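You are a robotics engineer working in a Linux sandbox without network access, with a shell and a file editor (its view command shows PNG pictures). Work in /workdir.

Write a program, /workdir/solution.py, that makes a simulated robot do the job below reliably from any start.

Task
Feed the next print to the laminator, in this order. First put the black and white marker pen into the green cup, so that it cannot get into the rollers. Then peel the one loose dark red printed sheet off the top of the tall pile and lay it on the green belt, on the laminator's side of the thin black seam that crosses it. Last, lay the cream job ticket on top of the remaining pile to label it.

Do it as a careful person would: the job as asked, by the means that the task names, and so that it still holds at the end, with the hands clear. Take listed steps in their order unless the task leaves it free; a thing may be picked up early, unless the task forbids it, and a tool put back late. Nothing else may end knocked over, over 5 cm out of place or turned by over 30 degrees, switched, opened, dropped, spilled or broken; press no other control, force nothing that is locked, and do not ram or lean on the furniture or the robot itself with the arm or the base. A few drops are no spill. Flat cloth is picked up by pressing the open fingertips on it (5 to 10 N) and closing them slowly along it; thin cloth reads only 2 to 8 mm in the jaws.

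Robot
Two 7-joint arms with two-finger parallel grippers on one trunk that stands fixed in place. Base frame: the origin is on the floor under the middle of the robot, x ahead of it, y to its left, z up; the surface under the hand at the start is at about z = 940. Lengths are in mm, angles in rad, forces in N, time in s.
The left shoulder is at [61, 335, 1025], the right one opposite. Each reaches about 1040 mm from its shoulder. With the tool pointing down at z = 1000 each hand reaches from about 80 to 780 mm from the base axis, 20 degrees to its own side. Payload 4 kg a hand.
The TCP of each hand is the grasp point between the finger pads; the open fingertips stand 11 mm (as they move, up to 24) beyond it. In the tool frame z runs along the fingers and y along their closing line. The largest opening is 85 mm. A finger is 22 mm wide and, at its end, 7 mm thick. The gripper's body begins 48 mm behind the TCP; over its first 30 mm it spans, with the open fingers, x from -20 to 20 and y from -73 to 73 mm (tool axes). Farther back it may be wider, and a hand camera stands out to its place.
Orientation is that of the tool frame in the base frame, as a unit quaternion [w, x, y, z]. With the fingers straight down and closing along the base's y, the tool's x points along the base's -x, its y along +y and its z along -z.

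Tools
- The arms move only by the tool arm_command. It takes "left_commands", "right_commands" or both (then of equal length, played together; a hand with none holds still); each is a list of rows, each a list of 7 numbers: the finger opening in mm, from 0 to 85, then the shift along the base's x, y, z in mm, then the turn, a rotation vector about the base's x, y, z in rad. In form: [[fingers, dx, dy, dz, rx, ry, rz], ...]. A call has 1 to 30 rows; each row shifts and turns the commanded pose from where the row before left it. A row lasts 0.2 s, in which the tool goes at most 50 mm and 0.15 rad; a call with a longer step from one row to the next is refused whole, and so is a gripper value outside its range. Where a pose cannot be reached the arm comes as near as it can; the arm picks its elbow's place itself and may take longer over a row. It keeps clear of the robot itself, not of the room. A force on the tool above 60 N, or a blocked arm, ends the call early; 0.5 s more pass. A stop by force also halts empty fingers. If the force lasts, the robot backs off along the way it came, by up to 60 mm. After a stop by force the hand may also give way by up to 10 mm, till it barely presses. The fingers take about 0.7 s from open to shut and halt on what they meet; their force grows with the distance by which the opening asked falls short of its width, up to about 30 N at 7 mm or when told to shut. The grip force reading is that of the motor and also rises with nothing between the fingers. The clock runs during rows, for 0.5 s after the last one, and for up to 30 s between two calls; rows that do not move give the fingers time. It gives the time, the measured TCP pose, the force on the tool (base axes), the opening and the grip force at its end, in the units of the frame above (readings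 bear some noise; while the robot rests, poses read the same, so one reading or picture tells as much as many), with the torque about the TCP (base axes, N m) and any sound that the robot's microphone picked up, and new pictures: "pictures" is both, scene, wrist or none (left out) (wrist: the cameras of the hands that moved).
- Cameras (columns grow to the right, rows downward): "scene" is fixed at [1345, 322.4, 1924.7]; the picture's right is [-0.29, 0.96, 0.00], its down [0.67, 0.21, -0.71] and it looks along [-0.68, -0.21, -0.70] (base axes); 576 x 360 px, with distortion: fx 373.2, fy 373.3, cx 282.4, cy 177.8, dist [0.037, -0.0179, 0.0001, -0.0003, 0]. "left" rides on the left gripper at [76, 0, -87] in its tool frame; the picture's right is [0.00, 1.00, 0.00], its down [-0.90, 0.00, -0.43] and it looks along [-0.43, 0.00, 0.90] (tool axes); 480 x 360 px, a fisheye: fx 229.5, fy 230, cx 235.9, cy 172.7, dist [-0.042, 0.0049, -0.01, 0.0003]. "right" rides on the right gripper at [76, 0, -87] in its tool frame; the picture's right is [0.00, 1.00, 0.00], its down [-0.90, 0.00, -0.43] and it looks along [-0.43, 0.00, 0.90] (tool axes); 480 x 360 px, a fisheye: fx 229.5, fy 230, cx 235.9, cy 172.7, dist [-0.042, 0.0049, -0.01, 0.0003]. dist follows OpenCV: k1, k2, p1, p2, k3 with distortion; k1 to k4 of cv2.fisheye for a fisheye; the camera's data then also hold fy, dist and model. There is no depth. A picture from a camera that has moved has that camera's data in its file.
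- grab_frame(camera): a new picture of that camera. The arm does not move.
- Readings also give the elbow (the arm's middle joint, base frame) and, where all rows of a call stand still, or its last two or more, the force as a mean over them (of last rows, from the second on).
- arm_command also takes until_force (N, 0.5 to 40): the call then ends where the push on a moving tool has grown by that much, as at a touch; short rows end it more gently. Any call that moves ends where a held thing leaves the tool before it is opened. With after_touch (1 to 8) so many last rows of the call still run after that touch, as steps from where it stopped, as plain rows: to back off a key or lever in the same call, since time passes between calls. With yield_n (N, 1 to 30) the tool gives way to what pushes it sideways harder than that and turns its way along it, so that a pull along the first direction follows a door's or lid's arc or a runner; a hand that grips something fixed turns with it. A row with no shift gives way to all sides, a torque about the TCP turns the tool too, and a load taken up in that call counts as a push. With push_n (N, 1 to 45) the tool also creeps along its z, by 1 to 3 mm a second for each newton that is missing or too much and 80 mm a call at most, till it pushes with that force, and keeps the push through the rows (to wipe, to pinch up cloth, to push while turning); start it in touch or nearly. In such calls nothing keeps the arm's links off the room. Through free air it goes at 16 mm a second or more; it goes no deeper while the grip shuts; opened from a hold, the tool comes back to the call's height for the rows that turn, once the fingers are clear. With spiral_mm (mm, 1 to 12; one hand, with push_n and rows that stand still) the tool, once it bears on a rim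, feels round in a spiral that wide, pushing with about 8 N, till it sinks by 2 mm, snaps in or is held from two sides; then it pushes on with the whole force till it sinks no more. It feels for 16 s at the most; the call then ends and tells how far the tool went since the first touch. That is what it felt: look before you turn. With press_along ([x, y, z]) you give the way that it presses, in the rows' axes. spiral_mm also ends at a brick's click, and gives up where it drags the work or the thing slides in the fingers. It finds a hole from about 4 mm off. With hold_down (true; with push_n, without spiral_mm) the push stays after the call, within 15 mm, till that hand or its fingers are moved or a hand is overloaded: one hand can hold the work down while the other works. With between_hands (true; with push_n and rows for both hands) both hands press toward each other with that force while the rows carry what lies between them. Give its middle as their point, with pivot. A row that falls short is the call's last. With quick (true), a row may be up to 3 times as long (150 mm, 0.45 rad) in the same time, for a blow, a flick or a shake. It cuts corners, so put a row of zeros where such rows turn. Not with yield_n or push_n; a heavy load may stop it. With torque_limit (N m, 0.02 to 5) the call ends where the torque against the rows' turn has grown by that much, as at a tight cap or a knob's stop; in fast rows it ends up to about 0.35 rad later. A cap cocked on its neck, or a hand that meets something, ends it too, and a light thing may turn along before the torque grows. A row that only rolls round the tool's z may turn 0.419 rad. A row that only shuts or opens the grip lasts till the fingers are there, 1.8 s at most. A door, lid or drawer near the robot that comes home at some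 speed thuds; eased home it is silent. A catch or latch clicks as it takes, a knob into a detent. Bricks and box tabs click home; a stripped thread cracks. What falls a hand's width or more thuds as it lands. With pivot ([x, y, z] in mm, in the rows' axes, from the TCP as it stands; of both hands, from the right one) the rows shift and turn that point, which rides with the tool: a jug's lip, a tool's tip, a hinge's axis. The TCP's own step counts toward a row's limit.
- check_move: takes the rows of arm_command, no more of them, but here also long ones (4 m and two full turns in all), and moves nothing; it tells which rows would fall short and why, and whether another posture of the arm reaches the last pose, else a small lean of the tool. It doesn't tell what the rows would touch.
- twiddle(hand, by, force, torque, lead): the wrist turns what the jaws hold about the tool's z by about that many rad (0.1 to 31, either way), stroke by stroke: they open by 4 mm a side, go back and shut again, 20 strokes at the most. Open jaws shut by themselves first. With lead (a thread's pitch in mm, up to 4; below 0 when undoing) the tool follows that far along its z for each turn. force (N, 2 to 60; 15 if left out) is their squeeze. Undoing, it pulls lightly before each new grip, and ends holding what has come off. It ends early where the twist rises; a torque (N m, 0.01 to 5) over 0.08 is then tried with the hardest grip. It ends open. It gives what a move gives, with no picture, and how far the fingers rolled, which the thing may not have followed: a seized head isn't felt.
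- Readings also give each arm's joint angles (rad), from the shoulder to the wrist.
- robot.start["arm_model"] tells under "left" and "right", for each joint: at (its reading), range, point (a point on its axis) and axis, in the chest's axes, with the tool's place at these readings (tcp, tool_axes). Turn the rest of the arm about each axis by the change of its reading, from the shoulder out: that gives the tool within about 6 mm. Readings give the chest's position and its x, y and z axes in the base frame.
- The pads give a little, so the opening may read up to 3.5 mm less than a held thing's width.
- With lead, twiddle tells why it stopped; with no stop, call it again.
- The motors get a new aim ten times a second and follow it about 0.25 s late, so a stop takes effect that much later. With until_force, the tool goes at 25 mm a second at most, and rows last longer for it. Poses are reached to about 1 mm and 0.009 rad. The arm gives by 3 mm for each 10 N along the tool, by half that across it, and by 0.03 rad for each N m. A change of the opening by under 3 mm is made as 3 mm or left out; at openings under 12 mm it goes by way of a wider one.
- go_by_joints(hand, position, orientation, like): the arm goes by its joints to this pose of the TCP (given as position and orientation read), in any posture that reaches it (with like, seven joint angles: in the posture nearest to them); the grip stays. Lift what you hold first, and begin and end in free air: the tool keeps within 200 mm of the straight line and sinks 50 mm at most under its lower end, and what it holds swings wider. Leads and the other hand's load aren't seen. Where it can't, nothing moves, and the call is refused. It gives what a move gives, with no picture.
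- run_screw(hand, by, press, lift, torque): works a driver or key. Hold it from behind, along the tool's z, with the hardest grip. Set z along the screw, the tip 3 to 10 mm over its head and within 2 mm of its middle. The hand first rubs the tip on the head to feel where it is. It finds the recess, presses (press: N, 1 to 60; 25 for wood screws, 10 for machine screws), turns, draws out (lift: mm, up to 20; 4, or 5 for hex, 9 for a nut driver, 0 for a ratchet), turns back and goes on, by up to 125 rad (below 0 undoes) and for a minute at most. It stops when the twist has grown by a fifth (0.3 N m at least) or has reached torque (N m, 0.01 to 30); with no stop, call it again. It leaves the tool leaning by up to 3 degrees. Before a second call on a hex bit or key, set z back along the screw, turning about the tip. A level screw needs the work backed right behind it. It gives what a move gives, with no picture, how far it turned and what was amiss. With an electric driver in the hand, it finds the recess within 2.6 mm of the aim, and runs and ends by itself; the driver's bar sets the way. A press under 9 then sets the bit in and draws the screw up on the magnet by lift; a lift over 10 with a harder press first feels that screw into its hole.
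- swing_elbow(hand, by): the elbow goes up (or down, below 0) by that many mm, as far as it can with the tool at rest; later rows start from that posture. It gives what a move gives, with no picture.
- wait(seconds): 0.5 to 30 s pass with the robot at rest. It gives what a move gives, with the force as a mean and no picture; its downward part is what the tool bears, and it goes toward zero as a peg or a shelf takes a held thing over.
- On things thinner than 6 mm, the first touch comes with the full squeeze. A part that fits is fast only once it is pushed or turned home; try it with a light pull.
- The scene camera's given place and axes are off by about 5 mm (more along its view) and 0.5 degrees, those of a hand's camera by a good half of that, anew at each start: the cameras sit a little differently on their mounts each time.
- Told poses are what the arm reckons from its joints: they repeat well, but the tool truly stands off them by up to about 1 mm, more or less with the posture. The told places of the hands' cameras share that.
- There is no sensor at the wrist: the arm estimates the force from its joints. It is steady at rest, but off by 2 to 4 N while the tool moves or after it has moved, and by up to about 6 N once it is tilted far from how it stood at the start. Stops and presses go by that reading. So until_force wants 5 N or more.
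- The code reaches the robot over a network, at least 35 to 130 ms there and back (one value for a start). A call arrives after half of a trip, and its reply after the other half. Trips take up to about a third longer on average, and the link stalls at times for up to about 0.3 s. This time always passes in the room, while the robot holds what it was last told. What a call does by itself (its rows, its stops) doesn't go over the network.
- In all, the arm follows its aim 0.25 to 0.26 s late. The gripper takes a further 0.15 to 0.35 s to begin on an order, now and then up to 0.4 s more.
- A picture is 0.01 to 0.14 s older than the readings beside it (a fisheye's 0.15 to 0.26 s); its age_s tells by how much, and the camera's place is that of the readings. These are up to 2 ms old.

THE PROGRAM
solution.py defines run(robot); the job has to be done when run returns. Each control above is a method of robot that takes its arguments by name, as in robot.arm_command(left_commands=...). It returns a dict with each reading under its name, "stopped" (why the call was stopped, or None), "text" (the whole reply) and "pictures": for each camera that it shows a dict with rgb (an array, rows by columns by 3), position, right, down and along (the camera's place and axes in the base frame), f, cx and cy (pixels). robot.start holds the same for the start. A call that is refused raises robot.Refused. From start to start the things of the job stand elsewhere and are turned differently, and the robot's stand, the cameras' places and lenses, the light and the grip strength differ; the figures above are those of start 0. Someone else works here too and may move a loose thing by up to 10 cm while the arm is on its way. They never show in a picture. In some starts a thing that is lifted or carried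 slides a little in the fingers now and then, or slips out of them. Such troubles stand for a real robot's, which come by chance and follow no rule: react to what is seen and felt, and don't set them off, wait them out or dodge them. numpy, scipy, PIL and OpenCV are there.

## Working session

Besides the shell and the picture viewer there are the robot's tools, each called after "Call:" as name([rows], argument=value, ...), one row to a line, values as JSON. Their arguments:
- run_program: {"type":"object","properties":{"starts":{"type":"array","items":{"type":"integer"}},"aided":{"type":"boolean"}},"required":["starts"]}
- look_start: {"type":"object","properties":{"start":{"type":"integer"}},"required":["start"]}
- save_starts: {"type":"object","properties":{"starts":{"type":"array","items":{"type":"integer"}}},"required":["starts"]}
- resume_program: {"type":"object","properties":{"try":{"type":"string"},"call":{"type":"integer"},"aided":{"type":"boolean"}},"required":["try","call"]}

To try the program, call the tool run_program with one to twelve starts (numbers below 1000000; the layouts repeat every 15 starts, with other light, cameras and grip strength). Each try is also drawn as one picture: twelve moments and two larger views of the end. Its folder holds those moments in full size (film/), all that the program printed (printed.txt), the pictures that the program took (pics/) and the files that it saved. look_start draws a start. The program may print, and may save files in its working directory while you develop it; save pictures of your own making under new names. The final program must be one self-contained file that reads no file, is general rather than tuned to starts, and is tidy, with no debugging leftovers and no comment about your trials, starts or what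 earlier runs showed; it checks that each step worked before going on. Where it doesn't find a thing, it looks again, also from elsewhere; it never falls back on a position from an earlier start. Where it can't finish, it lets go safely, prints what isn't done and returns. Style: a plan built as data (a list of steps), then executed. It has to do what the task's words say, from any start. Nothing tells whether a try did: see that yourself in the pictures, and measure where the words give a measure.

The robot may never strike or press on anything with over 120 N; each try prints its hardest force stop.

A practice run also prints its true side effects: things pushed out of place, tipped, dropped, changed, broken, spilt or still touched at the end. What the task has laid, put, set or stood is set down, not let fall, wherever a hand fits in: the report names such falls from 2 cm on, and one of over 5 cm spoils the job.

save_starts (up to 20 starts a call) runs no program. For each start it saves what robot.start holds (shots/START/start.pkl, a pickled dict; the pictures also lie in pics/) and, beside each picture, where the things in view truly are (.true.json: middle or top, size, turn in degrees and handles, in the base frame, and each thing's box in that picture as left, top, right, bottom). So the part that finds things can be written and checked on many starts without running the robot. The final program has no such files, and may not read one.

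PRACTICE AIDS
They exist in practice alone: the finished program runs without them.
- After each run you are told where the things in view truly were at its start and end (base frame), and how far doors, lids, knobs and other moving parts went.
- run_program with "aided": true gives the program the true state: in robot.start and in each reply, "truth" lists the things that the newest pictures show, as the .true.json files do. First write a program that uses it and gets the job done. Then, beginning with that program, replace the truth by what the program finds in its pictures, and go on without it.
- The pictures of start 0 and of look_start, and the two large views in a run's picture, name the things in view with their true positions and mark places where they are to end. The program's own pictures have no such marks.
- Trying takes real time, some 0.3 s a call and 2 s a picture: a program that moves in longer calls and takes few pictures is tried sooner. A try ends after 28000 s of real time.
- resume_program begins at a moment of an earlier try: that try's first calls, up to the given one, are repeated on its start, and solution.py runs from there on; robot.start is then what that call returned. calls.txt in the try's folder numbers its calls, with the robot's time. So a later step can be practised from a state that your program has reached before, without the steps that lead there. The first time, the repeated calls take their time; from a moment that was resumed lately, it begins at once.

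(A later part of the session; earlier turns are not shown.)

```bash
cd /workdir && ls && cat build.sh && cat src/a_base.py
```

```text
build.sh
dev
pics
runs
shots
solution.py
src
start0
#!/bin/bash
# build.sh dev|final [extra]
cd /workdir
cat src/a_base.py src/b_motion.py src/c_vision.py src/d_steps.py > dev/clean.py
if [ "$1" = final ]; then cp dev/clean.py solution.py; else cat dev/clean.py dev/devlog.py $2 > solution.py; fi
python3 -m py_compile solution.py && rm -rf __pycache__
"""Feed the next print to the laminator.

The pen is taken by its end and stood in the cup. The sheet and the ticket are
slid part way over an edge and taken by their faces, so that neither is creased.
Lengths are in mm and headings in degrees, in the robot's base frame.
"""
import itertools
from collections import namedtuple

import cv2
import numpy as np
from scipy.optimize import minimize
from scipy.spatial.transform import Rotation

BENCH_Z = 940.0
PILE_Z = BENCH_Z + 220.0
BELT_WIDTH = 396.0
SHEET_SIZE = np.array([520.0, 370.0])
TICKET_SIZE = np.array([148.0, 105.0])
PEN_LENGTH, PEN_RADIUS = 135.0, 9.0
CUP_HEIGHT, CUP_FLOOR, CUP_FOOT, CUP_RIM = 150.0, 5.0, 30.0, 41.0
BOTTLE_HEIGHT, BOTTLE_RADIUS = 236.0, 34.0
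PAD_HALF_WIDTH = 11.0
UP = np.array([0.0, 0.0, 1.0])


class Trouble(Exception):
    """An attempt did not work out; the message says what was seen or felt."""


# ---------------------------------------------------------------- geometry

def toward(heading):
    """The level unit vector with this heading."""
    return np.array([np.cos(np.radians(heading)), np.sin(np.radians(heading)), 0.0])


def heading_of(vector):
    return float(np.degrees(np.arctan2(vector[1], vector[0])))


def wrap(degrees, period=360.0):
    return (degrees + period / 2) % period - period / 2


def turn(axis, degrees):
    return Rotation.from_rotvec(np.radians(degrees) * np.asarray(axis, float)).as_matrix()


def tool_axes(heading, dip, roll=0.0):
    """Fingers pointing along heading, dip degrees below the level.

    Roll 0 has the camera underneath, 180 on top; at +-90 one finger is above the other.
    """
    return turn(UP, heading) @ turn([0, 1, 0], dip - 90) @ np.diag([-1.0, 1.0, -1.0]) @ turn(UP, roll)


def tip_reach(opening):
    """How far the fingertips stand beyond the TCP at this opening."""
    return np.sqrt(57.15 ** 2 - (opening / 2 - 5.5) ** 2) - 32.5


class Pose(namedtuple("Pose", "position axes")):
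    """A pose of the tool."""

    @classmethod
    def placing(cls, tool_point, target, axes):
        """The pose with these axes that has a point of the tool at the target."""
        return cls(np.asarray(target, float) - axes @ np.asarray(tool_point, float), axes)

    def point(self, tool_point):
        return self.position + np.asarray(tool_point, float) @ self.axes.T

    def shifted(self, shift):
        return Pose(self.position + shift, self.axes)

    def carried(self, source, target):
        """The pose after it has moved a held thing from one place to another."""
        spin = turn(UP, target.heading - source.heading)
        return Pose(target.centre + spin @ (self.position - source.centre), spin @ self.axes)


class Place(namedtuple("Place", "centre heading")):
    """Where a thing lies or stands, and which way it points."""

    def point(self, ahead=0.0, left=0.0, up=0.0):
        return self.centre + ahead * toward(self.heading) + left * toward(self.heading + 90) + up * UP

    def local(self, points):
        return (np.asarray(points, float) - self.centre) @ turn(UP, self.heading)

    def corners(self, size):
        return np.array([self.point(a * size[0] / 2, b * size[1] / 2)
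                         for a, b in ((1, 1), (-1, 1), (-1, -1), (1, -1))])

    def distance(self, other):
        return float(np.linalg.norm((self.centre - other.centre)[:2]))


def place_at(x, y, z, heading=0.0):
    return Place(np.array([x, y, z], float), float(heading))


def steps_between(start, end, stride, swing):
    """Number of equal steps from pose to pose, with the shift and the turn of one step."""
    shift = end.position - start.position
    spin = Rotation.from_matrix(end.axes @ start.axes.T).as_rotvec()
    count = int(max(1, np.ceil(np.linalg.norm(shift) / stride), np.ceil(np.linalg.norm(spin) / swing)))
    return count, shift / count, spin / count


class Solid(namedtuple("Solid", "place half radius top")):
    """An upright box with rounded vertical edges, standing on the floor."""

    @classmethod
    def post(cls, centre, radius, top):
        return cls(place_at(centre[0], centre[1], 0), np.zeros(2), radius, top)

    @classmethod
    def box(cls, frame, ahead, left, top):
        """A box that spans these two ranges of a place's own axes."""
        middle = Place(frame.point(np.mean(ahead), np.mean(left)), frame.heading)
        return cls(middle, np.array([np.ptp(ahead), np.ptp(left)]) / 2, 0.0, top)

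    def distance(self, points):
        excess = np.abs(self.place.local(points)[..., :2]) - self.half
        beside = np.linalg.norm(np.maximum(excess, 0), axis=-1) + np.minimum(excess.max(-1), 0) - self.radius
        above = points[..., 2] - self.top
        return np.hypot(np.maximum(beside, 0), np.maximum(above, 0)) + np.minimum(np.maximum(beside, above), 0)
```

```bash
cd /workdir && cat src/b_motion.py
```

```text
# ---------------------------------------------------------------- arms

NO_LOAD = np.zeros((0, 4))
ROBOT_HEAD = np.array([[20.0, 0.0, 1680.0, 135.0]])
LEAST_CLEARANCE, GOOD_CLEARANCE = 8.0, 45.0
LEAST_MARGIN, GOOD_MARGIN = 0.04, 0.35
GOOD_ENOUGH = 0.6


def gripper_spheres(opening):
    """The gripper as spheres (x, y, z, radius) in the tool frame; the first six are the fingers."""
    half, tip = opening / 2, tip_reach(opening)
    pairs = [(half + 4, tip - 11, 12), (half + 8, tip - 32, 14), (half + 18, tip - 54, 16),
             (48 + opening / 8, -68 - opening / 5, 16)]
    return np.array([[0, side * y, z, radius] for y, z, radius in pairs for side in (1, -1)]
                    + [[0, 0, -62, 28], [0, 0, -104, 43], [70, 0, -100, 22], [48, 0, -165, 34]], float)


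class Arm:
    """The kinematic model of one arm; every method takes a batch of postures."""

    def __init__(self, model, chest):
        self.reference = np.array(model["at"])
        self.low, self.high = np.array(model["range"]).T
        self.points = np.array(model["point"]) + chest
        self.directions = np.array(model["axis"]) / np.linalg.norm(model["axis"], axis=1, keepdims=True)
        self.tcp = np.array(model["tcp"]) + chest
        self.axes = Rotation.from_matrix(np.array(model["tool_axes"]).T).as_matrix()
        self.shoulder = self.points[1]
        self.crosses = np.array([np.cross(np.eye(3), d) for d in self.directions])

    def forward(self, postures):
        """TCP, tool axes, and a point and direction for each joint."""
        postures = np.atleast_2d(postures)
        spin, shift = np.tile(np.eye(3), (len(postures), 1, 1)), np.zeros((len(postures), 3))
        points, directions = [], []
        for joint, cross in enumerate(self.crosses):
            angle = (postures[:, joint] - self.reference[joint])[:, None, None]
            points.append(spin @ self.points[joint] + shift)
            directions.append(spin @ self.directions[joint])
            spin = spin @ (np.eye(3) + np.sin(angle) * cross + (1 - np.cos(angle)) * (cross @ cross))
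            shift = points[-1] - spin @ self.points[joint]
        return spin @ self.tcp + shift, spin @ self.axes, np.stack(points, 1), np.stack(directions, 1)

    def solve(self, pose, postures, rounds=8):
        """Move each posture to the pose with the least joint motion; also tells which arrived."""
        postures = np.atleast_2d(postures)
        for _ in range(rounds):
            tcp, axes, points, directions = self.forward(postures)
            error = np.c_[(pose.position - tcp) / 300,
                          Rotation.from_matrix(pose.axes @ axes.transpose(0, 2, 1)).as_rotvec()]
            miss = np.linalg.norm(error, axis=1)
            if miss.max() < 1e-3:
                break
            effect = np.concatenate([np.cross(directions, tcp[:, None] - points) / 300, directions], 2)
            gram = effect.transpose(0, 2, 1) @ effect + 2e-3 * np.eye(6)
            change = (effect @ np.linalg.solve(gram, error[..., None]))[..., 0]
            change *= np.minimum(1, 0.5 / (np.abs(change).max(1, keepdims=True) + 1e-9))
            postures = np.clip(postures + change, self.low, self.high)
        return postures, miss < 3e-3

    def postures(self, pose):
        """A spread of the postures that reach a pose."""
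        seeds = np.random.default_rng(0).uniform(self.low, self.high, (240, 7))
        postures, arrived = self.solve(pose, seeds, 30)
        return postures[arrived]

    def in_range(self, pose):
        """A quick test of whether the wrist could be where this pose needs it."""
        forearm, upper_arm = (np.linalg.norm(self.points[a] - self.points[b]) for a, b in ((5, 3), (3, 1)))
        wrist = pose.point([0, 0, -np.linalg.norm(self.tcp - self.points[5])])
        return np.linalg.norm(wrist - self.shoulder) < forearm + upper_arm

    def margin(self, postures):
        return np.minimum(postures - self.low, self.high - postures).min(-1)

    def spheres(self, postures, tool_spheres):
        """Centres and radii of spheres that cover the arm; the first five are its upper arm."""
        tcp, axes, points, _ = self.forward(postures)
        flange = tcp - 150 * axes[:, :, 2]
        links = [(points[:, 1], points[:, 3], np.linspace(0.2, 0.84, 5), [50] * 5),
                 (points[:, 3], points[:, 5], np.linspace(0, 1, 6), [64, 50, 48, 48, 48, 58]),
                 (points[:, 5], flange, np.linspace(0.33, 1, 3), [50, 48, 48])]
        centres = [a[:, None] + (b - a)[:, None] * share[:, None] for a, b, share, _ in links]
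        centres.append(tcp[:, None] + tool_spheres[:, :3] @ axes.transpose(0, 2, 1))
        return np.concatenate(centres, 1), np.concatenate([link[3] for link in links] + [tool_spheres[:, 3]])


class Hand:
    """One arm of the robot: plans its moves clear of the room and carries them out."""

    def __init__(self, cell, side):
        self.cell, self.side = cell, side
        self.arm = Arm(cell.robot.start["arm_model"][side], np.array(cell.robot.start["chest position"]))
        self.opening = min(85.0, self.width)
        self.load = NO_LOAD

    def reading(self, name):
        return np.array(self.cell.reply[f"{self.side}_{name}"], float)

    @property
    def pose(self):
        return Pose(self.reading("position"), Rotation.from_quat(np.roll(self.reading("orientation"), -1)).as_matrix())

    @property
    def posture(self):
        return self.reading("joint angles")

    @property
    def width(self):
        return float(self.reading("width"))

    def outward(self, point):
        """The heading from this arm's shoulder to a point."""
        return heading_of(point - self.arm.shoulder)

    def body(self):
        """The arm as it stands, as spheres (x, y, z, radius)."""
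        centres, radii = self.arm.spheres(self.posture, gripper_spheres(self.opening))
        return np.c_[centres[0], radii]

    def clearance(self, postures, working, opening=None):
        """The least gap to the room and the robot. At work, the fingers and their load may touch."""
        gripper = gripper_spheres(self.opening if opening is None else opening)
        centres, radii = self.arm.spheres(postures, gripper[6:] if working else np.r_[gripper, self.load])
        gaps = [(solid.distance(centres) - radii).min(1) for solid in self.cell.solids.values()]
        for hand in self.cell.hands:
            base = Solid.post(hand.arm.shoulder, 55, hand.arm.shoulder[2] + 55)
            gaps.append((base.distance(centres[:, 5:]) - radii[5:]).min(1))
        others = np.concatenate([ROBOT_HEAD] + [hand.body() for hand in self.cell.hands if hand is not self])
        gaps += [(np.linalg.norm(centres - other[:3], axis=2) - radii - other[3]).min(1) - 10 for other in others]
        gaps += [(np.linalg.norm(centres[:, 12:] - centres[:, [i]], axis=2) - radii[12:] - radii[i]).min(1)
                 for i in range(3)]
        return np.min(gaps, 0)

    def rate(self, postures, route, opening=None, free_legs=0):
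        """How well each posture follows a route, from 0 (barely) to 1; below 0 where it can't.

        Along the first free_legs the fingers and their load have to keep clear as well.
        """
        postures = np.atleast_2d(postures)
        alive, quality = np.arange(len(postures)), np.ones(len(postures))
        for leg, (start, end) in enumerate(zip(route, route[1:] or route)):
            count, shift, spin = steps_between(start, end, 25, 0.15)
            for step in range(1, count + 1):
                pose = Pose(start.position + step * shift, Rotation.from_rotvec(step * spin).as_matrix() @ start.axes)
                postures, arrived = self.arm.solve(pose, postures)
                gap = self.clearance(postures, leg >= free_legs, opening)
                gap = (gap - LEAST_CLEARANCE) / (GOOD_CLEARANCE - LEAST_CLEARANCE)
                margin = (self.arm.margin(postures) - LEAST_MARGIN) / (GOOD_MARGIN - LEAST_MARGIN)
                quality[alive] = np.minimum(quality[alive], np.where(arrived, np.minimum(gap, margin), -1))
                postures, alive = postures[quality[alive] >= 0], alive[quality[alive] >= 0]
                if not len(alive):
                    return quality
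        return quality

    def options(self, route, opening=None):
        """The postures in which to begin a route, the best first, and the best one's quality."""
        if not all(self.arm.in_range(pose) for pose in route):
            return [], -1.0
        postures = self.arm.postures(route[0])
        if not len(postures):
            return [], -1.0
        quality = self.rate(postures, route, opening)
        order = np.argsort(0.08 * np.linalg.norm(postures - self.posture, axis=1) - quality)
        return [postures[i] for i in order if quality[i] >= max(0, quality.max() - 0.3)], quality.max()

    def choose(self, candidates, route_of, opening=None):
        """The first candidate whose route is good enough, else the best feasible one, else None."""
        best, best_quality = None, 0.0
        for candidate in candidates:
            quality = self.options(route_of(candidate), opening)[1]
            if quality >= GOOD_ENOUGH:
                return candidate
            if quality > best_quality:
                best, best_quality = candidate, quality
        return best

    def enter(self, route, opening=None):
        """Go through free air to the start of a route, in a posture that can follow all of it."""
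        if opening is not None:
            self.set_opening(opening)
        postures, best = self.options(route)
        direct = self.rate(self.posture, [self.pose] + route, free_legs=1)[0]
        if direct >= 0 and direct >= min(GOOD_ENOUGH, best - 0.1):
            return self.move(route[:1])
        for posture in postures[:12]:
            path = self.joint_path(posture)
            if path:
                return self.follow(path)
        if direct < 0:
            raise Trouble(f"the {self.side} arm has no clear way there")
        return self.move(route[:1])

    def joint_path(self, goal):
        """Postures that lead to the goal by straight joint moves through free air, or None."""
        start = self.posture
        ends = np.array([start, goal])
        near_end = np.minimum(self.clearance(ends, False) - 3, 35)
        floor = self.arm.forward(ends)[0][:, 2].min() - 25
        share = np.linspace(0, 1, 25)[:, None]
        scatter = np.random.default_rng(1).normal(size=(500, 7)) * np.linspace(0, 0.9, 500)[:, None]
        anchors = start + (goal - start) * np.resize([0.5, 0.15, 0.85], 500)[:, None]
        vias = np.clip(anchors + scatter, self.arm.low + 0.1, self.arm.high - 0.1)
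        vias = vias[self.clearance(vias, False) > near_end.min()]
        vias = vias[np.argsort(np.linalg.norm(vias - start, axis=1) + np.linalg.norm(vias - goal, axis=1))]
        for path in [[goal]] + [[via, goal] for via in vias]:
            samples = np.concatenate([a + share * (b - a) for a, b in zip([start] + path, path)])
            needed = np.min([gap + 40 * np.abs(samples - end).max(1) for gap, end in zip(near_end, ends)], 0)
            if (self.arm.forward(samples)[0][:, 2].min() > floor
                    and np.all(self.clearance(samples, False) >= np.minimum(needed, 35))):
                return path
        return None

    def follow(self, path):
        """Run a joint path in hops short enough for the arm to keep to it."""
        for start, end in zip([self.posture] + path, path):
            hops = int(np.ceil(np.abs(end - start)[:6].max() / 1.2 + 1e-6))
            for posture in np.linspace(start, end, hops + 1)[1:]:
                tcp, axes = (value[0] for value in self.arm.forward(posture)[:2])
                self.cell.call("go_by_joints", hand=self.side, position=tcp.tolist(), like=posture.tolist(),
                               orientation=np.roll(Rotation.from_matrix(axes).as_quat(), 1).tolist())
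                self.check_reply()

    def check_reply(self):
        if self.cell.reply["stopped"]:
            raise Trouble(self.cell.reply["stopped"])

    def send(self, rows, **options):
        rows = [[self.opening, *map(float, row)] for row in rows]
        for first in range(0, len(rows), 30):
            self.cell.call("arm_command", **{f"{self.side}_commands": rows[first:first + 30]}, **options)
            if self.cell.reply["stopped"]:
                break

    def rows(self, route, stride):
        rows = []
        for start, end in zip([self.pose] + route, route):
            count, shift, spin = steps_between(start, end, stride, min(0.14, stride / 200))
            rows += [np.r_[shift, spin]] * count
        return rows

    def move(self, route, stride=35):
        """Move along straight lines through the poses of a route and come to rest."""
        self.send(self.rows(route, stride) + [np.zeros(6)])
        self.check_reply()
        miss = np.linalg.norm(self.pose.position - route[-1].position)
        if miss > 12:
            raise Trouble(f"the {self.side} hand ended {miss:.0f} mm from its aim")

    def set_opening(self, opening):
        if opening != self.opening:
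            self.opening = float(opening)
            self.send([np.zeros(6)] * 3)

    def feel_down(self, pose, slack=7.0):
        """Go down until the hand touches, which is expected at this pose."""
        self.move([pose.shifted((slack + 4) * UP)], 20)
        for force in (5, 8):
            self.send(self.rows([pose.shifted(-slack * UP)], 4), until_force=force)
            if not self.cell.reply["stopped"]:
                raise Trouble("no surface was felt")
            if self.pose.position[2] < pose.position[2] + slack:
                return
        raise Trouble("the fingers met something above the surface")

    def slide(self, route, stride=12):
        """Slide what lies under the fingertips along a level route, with a light push."""
        level = [Pose(np.r_[pose.position[:2], self.pose.position[2]], pose.axes) for pose in route]
        self.send([np.zeros(6)] * 3 + self.rows(level, stride), push_n=6, press_along=[0, 0, -1])
        self.check_reply()

    def rise(self, height):
        """Lift the TCP straight up to a height, leaning the tool outward as far as the wrist needs."""
        pose = self.pose
        if pose.position[2] < height:
            tops = [Pose(np.r_[pose.position[:2], height], turn(toward(self.outward(pose.position) - 90), lean) @ pose.axes)
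                    for lean in (0, 15, 30, 45)]
            self.move([max(tops, key=lambda top: min(self.rate(self.posture, [pose, top])[0], GOOD_ENOUGH))])
```

```bash
cd /workdir && cat src/c_vision.py && cat src/d_steps.py
```

```text
# ---------------------------------------------------------------- vision

class View:
    def __init__(self, picture, bodies):
        self.picture, self.bodies = picture, bodies


# ---------------------------------------------------------------- the cell

TRAVEL_Z = 1270.0
HAND_CAMERA = np.array([76.0, 0.0, -87.0])
CLEAR_SIGHT = np.array([-0.21, 0.0, 0.98])
PARKED = {"left": Pose(np.array([300.0, 450.0, 1320.0]), tool_axes(10, 70)),
          "right": Pose(np.array([290.0, -330.0, 1300.0]), tool_axes(0, 75))}
OVERVIEWS = [("left", Pose(np.array([350.0, 200.0, 1330.0]), tool_axes(0, 70))),
             ("left", PARKED["left"]),
             ("right", PARKED["right"]),
             ("right", Pose(np.array([420.0, -130.0, 1330.0]), tool_axes(0, 62)))]


class Cell:
    """The robot's link, its two hands, and what is known of the bench."""

    def __init__(self, robot):
        self.robot, self.reply = robot, robot.start
        self.left, self.right = self.hands = Hand(self, "left"), Hand(self, "right")
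        self.solids = {"mast": Solid.post([0, 0], 28, 1800)}
        self.belt = self.pile = self.cup = self.pen = self.sheet = self.ticket = None
        self.bench_edge = None

    def call(self, control, **arguments):
        try:
            self.reply = getattr(self.robot, control)(**arguments)
        except self.robot.Refused as refusal:
            raise Trouble(f"{control} was refused: {refusal}") from refusal

    def view(self, picture):
        return View(picture, np.concatenate([hand.body() for hand in self.hands]))

    def look(self, hand):
        hand.send([np.zeros(6)], pictures="wrist")
        return self.view(self.reply["pictures"][hand.side])

    def look_from_scene(self):
        return self.view(self.robot.grab_frame(camera="scene")["pictures"]["scene"])

    def look_at(self, hand, point, distance, steepest=35.0):
        """A view of a point from about this far, at most this many degrees off the vertical."""
        outward = hand.outward(point)
        axes = [tool_axes(outward + swing, dip, roll) for swing in (0, -40, 40)
                for dip in (90, 75, 60, 45) for roll in (0, 90, -90, 180)]
        axes = [a for a in axes if -(a @ CLEAR_SIGHT)[2] > np.cos(np.radians(steepest))]
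        axes.sort(key=lambda a: Rotation.from_matrix(a @ hand.pose.axes.T).magnitude())
        poses = [Pose.placing(HAND_CAMERA + distance * CLEAR_SIGHT, point, a) for a in axes]
        pose = hand.choose(poses, lambda pose: [pose])
        if pose is None:
            raise Trouble(f"the {hand.side} hand has no place to look from")
        hand.enter([pose])
        return self.look(hand)

    def park(self, hand):
        if np.linalg.norm(hand.pose.position - PARKED[hand.side].position) > 20:
            hand.enter([PARKED[hand.side]])

    def search(self, name, finder, views, spots):
        """What the finder sees in the views, else in further views of the spots and of the scene."""
        found = finder(views) if views else None
        for hand, point in spots:
            if found is None:
                views = views + [self.look_at(hand, point, 400, 50)]
                found = finder(views[-1:]) or finder(views)
        found = found or finder(views + [self.look_from_scene()])
        if found is None:
            raise Trouble(f"the {name} is not to be seen")
        return found

    def belt_spots(self):
        return [(self.right, self.belt.point(*spot)) for spot in ((200, 200), (350, 50), (50, 50), (350, 330))]

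    def note_cup(self, cup):
        self.cup = cup
        self.solids["cup"] = Solid.post(cup.centre, CUP_RIM, BENCH_Z + CUP_HEIGHT)

    def drag(self, hand, thing, stops, spots, opening, relocate):
        """Slide a flat thing under two fingertips through a series of places.

        The fingertips press on one of the spots, given in the thing's own axes. Just
        before they do, relocate(view) has to confirm that the thing is still there.
        """
        def route(candidate):
            spot, swing, dip, roll = candidate
            target = thing.point(*spot)
            press = touching(target, tool_axes(hand.outward(target) + swing, dip, roll), opening)
            slides = [press.carried(thing, stop) for stop in stops]
            return [press.shifted(70 * UP), press] + slides + [slides[-1].shifted(70 * UP)]

        choice = hand.choose(itertools.product(spots, (0, 40, -40), (90, 75, 60), (0, 180)), route, opening)
        if choice is None:
            raise Trouble(f"the {hand.side} hand cannot slide it from there")
        hand.enter(route(choice), opening)
        seen = relocate(self.look(hand))
        if seen is None or seen.distance(thing) > 25 or abs(wrap(seen.heading - thing.heading, 180)) > 15:
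            raise Trouble("it no longer lies where it was seen")
        thing = Place(seen.centre, thing.heading + wrap(seen.heading - thing.heading, 180))
        _, press, *slides, above = route(choice)
        hand.feel_down(press)
        hand.slide(slides)
        hand.move([above])


def touching(target, axes, opening):
    """The pose with these axes whose fingertips' lowest edge is at the target."""
    side = 0.0 if abs(axes[2, 0]) < 0.05 else -np.sign(axes[2, 0])
    return Pose.placing([side * PAD_HALF_WIDTH, 0, tip_reach(opening)], target, axes)


def grip(hand, least, most):
    """Shut the fingers, and make sure that something of the right thickness is between them."""
    hand.set_opening(0)
    if not least <= hand.width <= most:
        raise Trouble(f"the fingers shut to {hand.width:.1f} mm")


# ---------------------------------------------------------------- the survey

def raise_hands(cell):
    for hand in cell.hands:
        hand.rise(TRAVEL_Z)


def map_bench(cell):
    """Find the pile, the belt, the cup and the bottle, and set up the room that the arms avoid."""
    cell.solids["bench"] = Solid.box(place_at(0, 0, 0), (150, 2000), (-2000, 2000), PILE_Z + 20)
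    views = []
    for side, pose in OVERVIEWS:
        hand = getattr(cell, side)
        hand.enter([pose])
        views.append(cell.look(hand))

    def spots(hand, *points):
        return [(hand, np.array(point, float)) for point in points]

    left_side = spots(cell.left, (500, 450, PILE_Z), (450, 300, PILE_Z))
    right_side = spots(cell.right, (450, -200, 1100), (550, -400, 1100), (550, 0, 1100))
    cell.pile = cell.sheet = cell.search("pile", lambda v: find_sheet(v, PILE_Z), views, left_side)
    cell.belt = belt = cell.search("belt", lambda v: find_belt(v, cell.pile), views, right_side)
    cell.bench_edge = cell.search("bench's edge", lambda v: find_bench_edge(v, belt), views, right_side)
    bottle = cell.search("bottle", lambda v: find_bottle(v, belt), views, right_side)
    cell.note_cup(cell.search("cup", lambda v: find_cup(v, belt), views, right_side))
    cell.pen = find_pen(views, cell.pile)
    cell.solids.update(
        bench=Solid.box(cell.bench_edge, (0, 2000), (-2000, 2000), BENCH_Z),
        pile=Solid.box(cell.pile, (-262, 295), (-188, 188), PILE_Z),
        bottle=Solid.post(bottle.centre, BOTTLE_RADIUS, BENCH_Z + BOTTLE_HEIGHT - 45),
        bottle_neck=Solid.post(bottle.centre, 20, BENCH_Z + BOTTLE_HEIGHT),
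        small_things=Solid.box(belt, (300, 700), (-900, -50), BENCH_Z + 40),
        spray_and_lever=Solid.box(belt, (480, 700), (-900, -45), BENCH_Z + 275),
        laminator=Solid.box(belt, (640, 1200), (-900, 900), BENCH_Z + 800))


# ---------------------------------------------------------------- the pen

PEN_DIP, PEN_BITE, PEN_OPENING, PEN_LEAN = 40.0, 16.0, 40.0, 11.0


def pen_routes(hand, pen, along, heading, dip, roll):
    """Hover, touch and lift for a grip on the pen, that far along it from its middle."""
    target = pen.point(along, 0, -PEN_RADIUS)
    press = touching(target, tool_axes(heading, dip, roll), PEN_OPENING)
    return [press.shifted(60 * UP), press, press.shifted(70 * UP)]


def end_grip(cell, pen, sense):
    """The route for a slanting grip on one end, from which the pen can be stood upright."""
    return pen_routes(cell.right, pen, -sense * (PEN_LENGTH / 2 - PEN_BITE),
                      pen.heading + (0 if sense > 0 else 180), PEN_DIP, 180)


def choose_end(cell, pen):
    return cell.right.choose((1, -1), lambda sense: end_grip(cell, pen, sense), PEN_OPENING)


def locate_pen(cell):
    if cell.pen is None:
        cell.pen = cell.search("pen", lambda views: find_pen(views, cell.pile), [], cell.belt_spots())


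def pick_pen(cell, hand, route_of):
    """Hover over the pen, look at it closely, and take it."""
    expected, cell.pen = cell.pen, None
    hand.enter(route_of(expected), PEN_OPENING)
    cell.pen = pen = find_pen([cell.look(hand)], cell.pile)
    if pen is None or pen.distance(expected) > 20 or abs(wrap(pen.heading - expected.heading)) > 12:
        raise Trouble("the pen no longer lies where it was seen")
    cell.pen = None
    _, press, lifted = route_of(pen)
    hand.feel_down(press, 5)
    hand.move([hand.pose.shifted(3 * UP)])
    grip(hand, 12, 23)
    along = [pen.point(share * PEN_LENGTH / 2) for share in np.linspace(-1, 1, 7)]
    hand.load = np.c_[(along - hand.pose.position) @ hand.pose.axes, np.full(7, PEN_RADIUS + 3)]
    hand.move([lifted], 20)
    return pen


def bring_pen_into_reach(cell):
    """Lay the pen down anew if neither of its ends can be taken as it lies."""
    pen = cell.pen
    if choose_end(cell, pen) is not None:
        return
    spot = cell.belt.point(90, 170, PEN_RADIUS)

    def route(hand, candidate, pen):
        swing, dip, roll, skew = candidate
        hover, press, lifted = pen_routes(hand, pen, 0, pen.heading + swing, dip, roll)
        goal = Place(spot, pen.heading + wrap(cell.right.outward(spot) + skew - pen.heading, 180))
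        return [hover, press, lifted, lifted.carried(pen, goal), press.carried(pen, goal), lifted.carried(pen, goal)]

    for hand in (cell.right, cell.left):
        candidates = [(swing, dip, roll, skew) for dip in (90, 75, 60, 45) for swing in (0, 180)
                      for roll in (0, 180) for skew in (0, -25)]
        choice = hand.choose(candidates, lambda candidate: route(hand, candidate, pen), PEN_OPENING)
        if choice is not None:
            break
    else:
        raise Trouble("neither hand can reach the pen")
    cell.park(cell.left if hand is cell.right else cell.right)
    pen = pick_pen(cell, hand, lambda pen: route(hand, choice, pen))
    *_, above, down, away = route(hand, choice, pen)
    hand.move([above], 25)
    hand.feel_down(down.shifted(3 * UP))
    hand.load = NO_LOAD
    hand.set_opening(PEN_OPENING)
    hand.move([away])
    cell.pen = find_pen([cell.look(hand)], cell.pile)
    cell.park(cell.left)
    locate_pen(cell)


def take_pen(cell):
    sense = choose_end(cell, cell.pen)
    if sense is None:
        raise Trouble("neither end of the pen can be taken")
    pick_pen(cell, cell.right, lambda pen: end_grip(cell, pen, sense))


def stand_pen_in_cup(cell):
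    hand = cell.right

    def route(heading):
        near, tip = sorted(hand.load[[0, -1], :3], key=np.linalg.norm)
        slant = np.degrees(np.arctan2(*(tip - near)[[0, 2]]))
        axes = tool_axes(heading, 90 - slant + PEN_LEAN)
        cup = Place(cell.cup.centre, heading)
        stops = [cup.point(0, 0, CUP_HEIGHT + 25), cup.point(-4, 0, 60), cup.point(-10, 0, CUP_FLOOR + 7)]
        poses = [Pose.placing(tip, stop, axes) for stop in stops]
        return poses + [poses[-1].shifted(70 * UP)]

    for _ in range(3):
        outward = hand.outward(cell.cup.centre)
        heading = hand.choose([outward + swing for swing in (0, -30, 30, -60, 60, -90, 90, -120, 120)], route, 20)
        if heading is None:
            raise Trouble("there is no way into the cup")
        hand.enter(route(heading))
        view, expected = cell.look(hand), cell.cup
        cell.note_cup(cell.search("cup", lambda views: find_cup(views, cell.belt), [view], []))
        if cell.cup.distance(expected) < 15:
            break
    else:
        raise Trouble("the cup does not stay in one place")
    above, halfway, bottom, away = route(heading)
    hand.move([above, halfway], 20)
    hand.send(hand.rows([bottom], 5), until_force=5)
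    hand.load = NO_LOAD
    hand.set_opening(30)
    hand.move([away], 15)


def pen_is_in_cup(cell):
    view = cell.look_at(cell.right, cell.cup.point(up=CUP_HEIGHT), 230, 20)
    cup = find_cup([view], cell.belt)
    if cup is None:
        return False
    cell.note_cup(cup)
    return cup_holds_pen(view, cup)


# ---------------------------------------------------------------- the papers

PAPER_OPENING = 30.0
SHEET_OVERHANG, TICKET_OVERHANG, EDGE_GAP = 48.0, 44.0, 10.0
# Share of the way to the belt, height above the belt, and slope of the held edge.
PEEL = [(0.0, 260, 20), (0.39, 250, 10), (0.69, 180, 5), (0.84, 140, 25), (0.98, 70, 35), (1.0, 42, 33)]


def take_by_faces(hand, route):
    """Move the open fingers above and below an overhanging edge, and shut them."""
    hand.enter(route, PAPER_OPENING)
    hand.move(route[1:2], 12)
    grip(hand, 0.6, 6)


def let_paper_go(hand, route):
    hand.load = NO_LOAD
    hand.set_opening(18)
    hand.move(route, 15)


def sheet_goal(cell):
    return Place(cell.belt.point(SHEET_SIZE[0] / 2 + 50, BELT_WIDTH / 2), cell.belt.heading)


def slide_sheet_over_edge(cell):
    """With the left fingertips, slide the top sheet until its side overhangs the belt."""
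    goal = Place(cell.pile.point(0, -SHEET_OVERHANG), cell.pile.heading)

    def relocate(view):
        return find_sheet([view], PILE_Z)

    cell.drag(cell.left, cell.sheet, [goal], [(-110, 0), (-160, 0)], 70, relocate)
    cell.park(cell.left)
    cell.sheet = cell.search("sheet", lambda views: find_sheet(views, PILE_Z), [cell.look(cell.left)], [])
    if cell.sheet.distance(goal) > 15:
        raise Trouble("the sheet did not slide with the fingers")


def peel_sheet_onto_belt(cell):
    hand, sheet, goal = cell.right, cell.sheet, sheet_goal(cell)
    overhang = -cell.pile.local(sheet.centre)[1]
    depth = min(overhang - EDGE_GAP, 38) - tip_reach(0)

    def route(candidate):
        skew, roll = candidate
        hold = Pose(sheet.point(0, depth - SHEET_SIZE[1] / 2), tool_axes(sheet.heading + 90 + skew, 5, roll))
        end = hold.carried(sheet, goal).shifted(4 * toward(goal.heading + 90))
        poses = [hold.shifted(-55 * hold.axes[:, 2] * [1, 1, 0]), hold]
        for share, height, slope in PEEL:
            position = hold.position + share * (end.position - hold.position)
            axes = turn(toward(goal.heading), -slope) @ turn(UP, share * (goal.heading - sheet.heading)) @ hold.axes
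            poses.append(Pose(np.r_[position[:2], BENCH_Z + height], axes))
        back = poses[-1].shifted(-38 * toward(goal.heading + 90) + 22 * UP)
        return poses + [back, back.shifted(60 * UP)]

    choice = hand.choose(itertools.product((0, -15, 15), (-90, 90)), route, PAPER_OPENING)
    if choice is None:
        raise Trouble("there is no way from the pile to the belt")
    poses = route(choice)
    take_by_faces(hand, poses)
    hand.move(poses[2:-2], 15)
    let_paper_go(hand, poses[-2:])


def sheet_is_on_belt(cell):
    goal = sheet_goal(cell)
    sheet = find_sheet([cell.look_at(cell.right, goal.point(-60), 480, 40)], BENCH_Z)
    return sheet is not None and sheet.distance(goal) < 20


def locate_ticket(cell):
    spots = [(cell.right, cell.bench_edge.point(150, left)) for left in (-100, -350, 150)]
    cell.ticket = cell.search("ticket", lambda views: find_ticket(views, BENCH_Z), [], spots)


def slide_ticket_over_edge(cell):
    """Slide the ticket to the free stretch of the bench's edge beside the right arm."""
    hand, edge = cell.right, cell.bench_edge
    ticket = Place(cell.ticket.centre, edge.heading + wrap(cell.ticket.heading - edge.heading, 180))
    left = edge.local(hand.arm.shoulder)[1] - 240
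    goal = Place(edge.point(TICKET_SIZE[0] / 2 - TICKET_OVERHANG, left), edge.heading)
    stops = [Place(edge.point(115, left + 80), edge.heading), goal]
    cell.drag(hand, ticket, stops, [(22, 0)], 45, lambda view: find_ticket([view], BENCH_Z))
    seen = cell.search("ticket", lambda views: find_ticket(views, BENCH_Z), [cell.look(hand)], [(hand, goal.centre)])
    cell.ticket = Place(seen.centre, edge.heading + wrap(seen.heading - edge.heading, 180))
    if seen.distance(goal) > 15:
        raise Trouble("the ticket did not slide with the fingers")


def take_ticket(cell):
    hand, ticket, edge = cell.right, cell.ticket, cell.bench_edge
    across = edge.local(ticket.point(-TICKET_SIZE[0] / 2))[1]

    def route(candidate):
        skew, roll = candidate
        hold = Pose.placing([0, 0, tip_reach(0)], edge.point(-EDGE_GAP - 0.2 * skew, across),
                            tool_axes(edge.heading + skew, 8, roll))
        lifted = Pose(hold.position + 70 * toward(edge.heading) + 110 * UP, tool_axes(edge.heading + skew, 35, roll))
        return [hold.shifted(-55 * hold.axes[:, 2] * [1, 1, 0]), hold, lifted]

    choice = hand.choose(itertools.product((15, 30, 0), (90, -90)), route, PAPER_OPENING)
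    if choice is None:
        raise Trouble("there is no way to the ticket's edge")
    poses = route(choice)
    take_by_faces(hand, poses)
    points = [ticket.point(ahead, left) for ahead in (-40, 10, 55) for left in (-30, 30)]
    hand.load = np.c_[(points - hand.pose.position) @ hand.pose.axes, np.full(6, 30)]
    hand.move(poses[2:], 15)


def lay_ticket_on_pile(cell):
    hand = cell.right
    roll = 90 * np.sign(hand.pose.axes[2, 1] / tool_axes(0, 0, 90)[2, 1])

    def route(candidate):
        spot, swing = candidate
        target = cell.pile.point(*spot, 27)
        heading = hand.outward(target) + swing
        down = Pose(target, tool_axes(heading, 35, roll))
        back = down.shifted(-42 * toward(heading) + 8 * UP)
        return [down.shifted(125 * UP - 40 * toward(heading)), down, back, back.shifted(60 * UP)]

    choice = hand.choose(itertools.product(((-50, -70), (-90, -90), (-130, -110)), (0, -15)), route, 18)
    if choice is None:
        raise Trouble("there is no way to the top of the pile")
    poses = route(choice)
    hand.enter(poses)
    hand.move(poses[1:2], 12)
    let_paper_go(hand, poses[2:])


def ticket_is_on_pile(cell):
    cell.park(cell.right)
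    ticket = find_ticket([cell.look(cell.left)], PILE_Z)
    return ticket is not None and np.all(np.abs(cell.pile.local(ticket.corners(TICKET_SIZE))[:, :2]) < SHEET_SIZE / 2)


# ---------------------------------------------------------------- the plan

Step = namedtuple("Step", "aim actions check attempts")

PLAN = [
    Step("survey the bench", [raise_hands, map_bench], lambda cell: True, 2),
    Step("put the marker pen into the cup",
         [locate_pen, bring_pen_into_reach, take_pen, stand_pen_in_cup], pen_is_in_cup, 4),
    Step("lay the printed sheet on the belt", [slide_sheet_over_edge, peel_sheet_onto_belt], sheet_is_on_belt, 1),
    Step("lay the job ticket on the pile",
         [locate_ticket, slide_ticket_over_edge, take_ticket, lay_ticket_on_pile], ticket_is_on_pile, 2),
]


def carry_out(cell, step):
    for _ in range(step.attempts):
        try:
            for action in step.actions:
                action(cell)
            if step.check(cell):
                return True
            raise Trouble("the check afterwards failed")
        except Trouble as trouble:
            print(f"{step.aim}: {trouble}")
    return False


def run(robot):
    cell = Cell(robot)
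    for index, step in enumerate(PLAN):
        if not carry_out(cell, step):
            print("Not done:", "; ".join(rest.aim for rest in PLAN[index:]))
            return
        print("Done:", step.aim)
```

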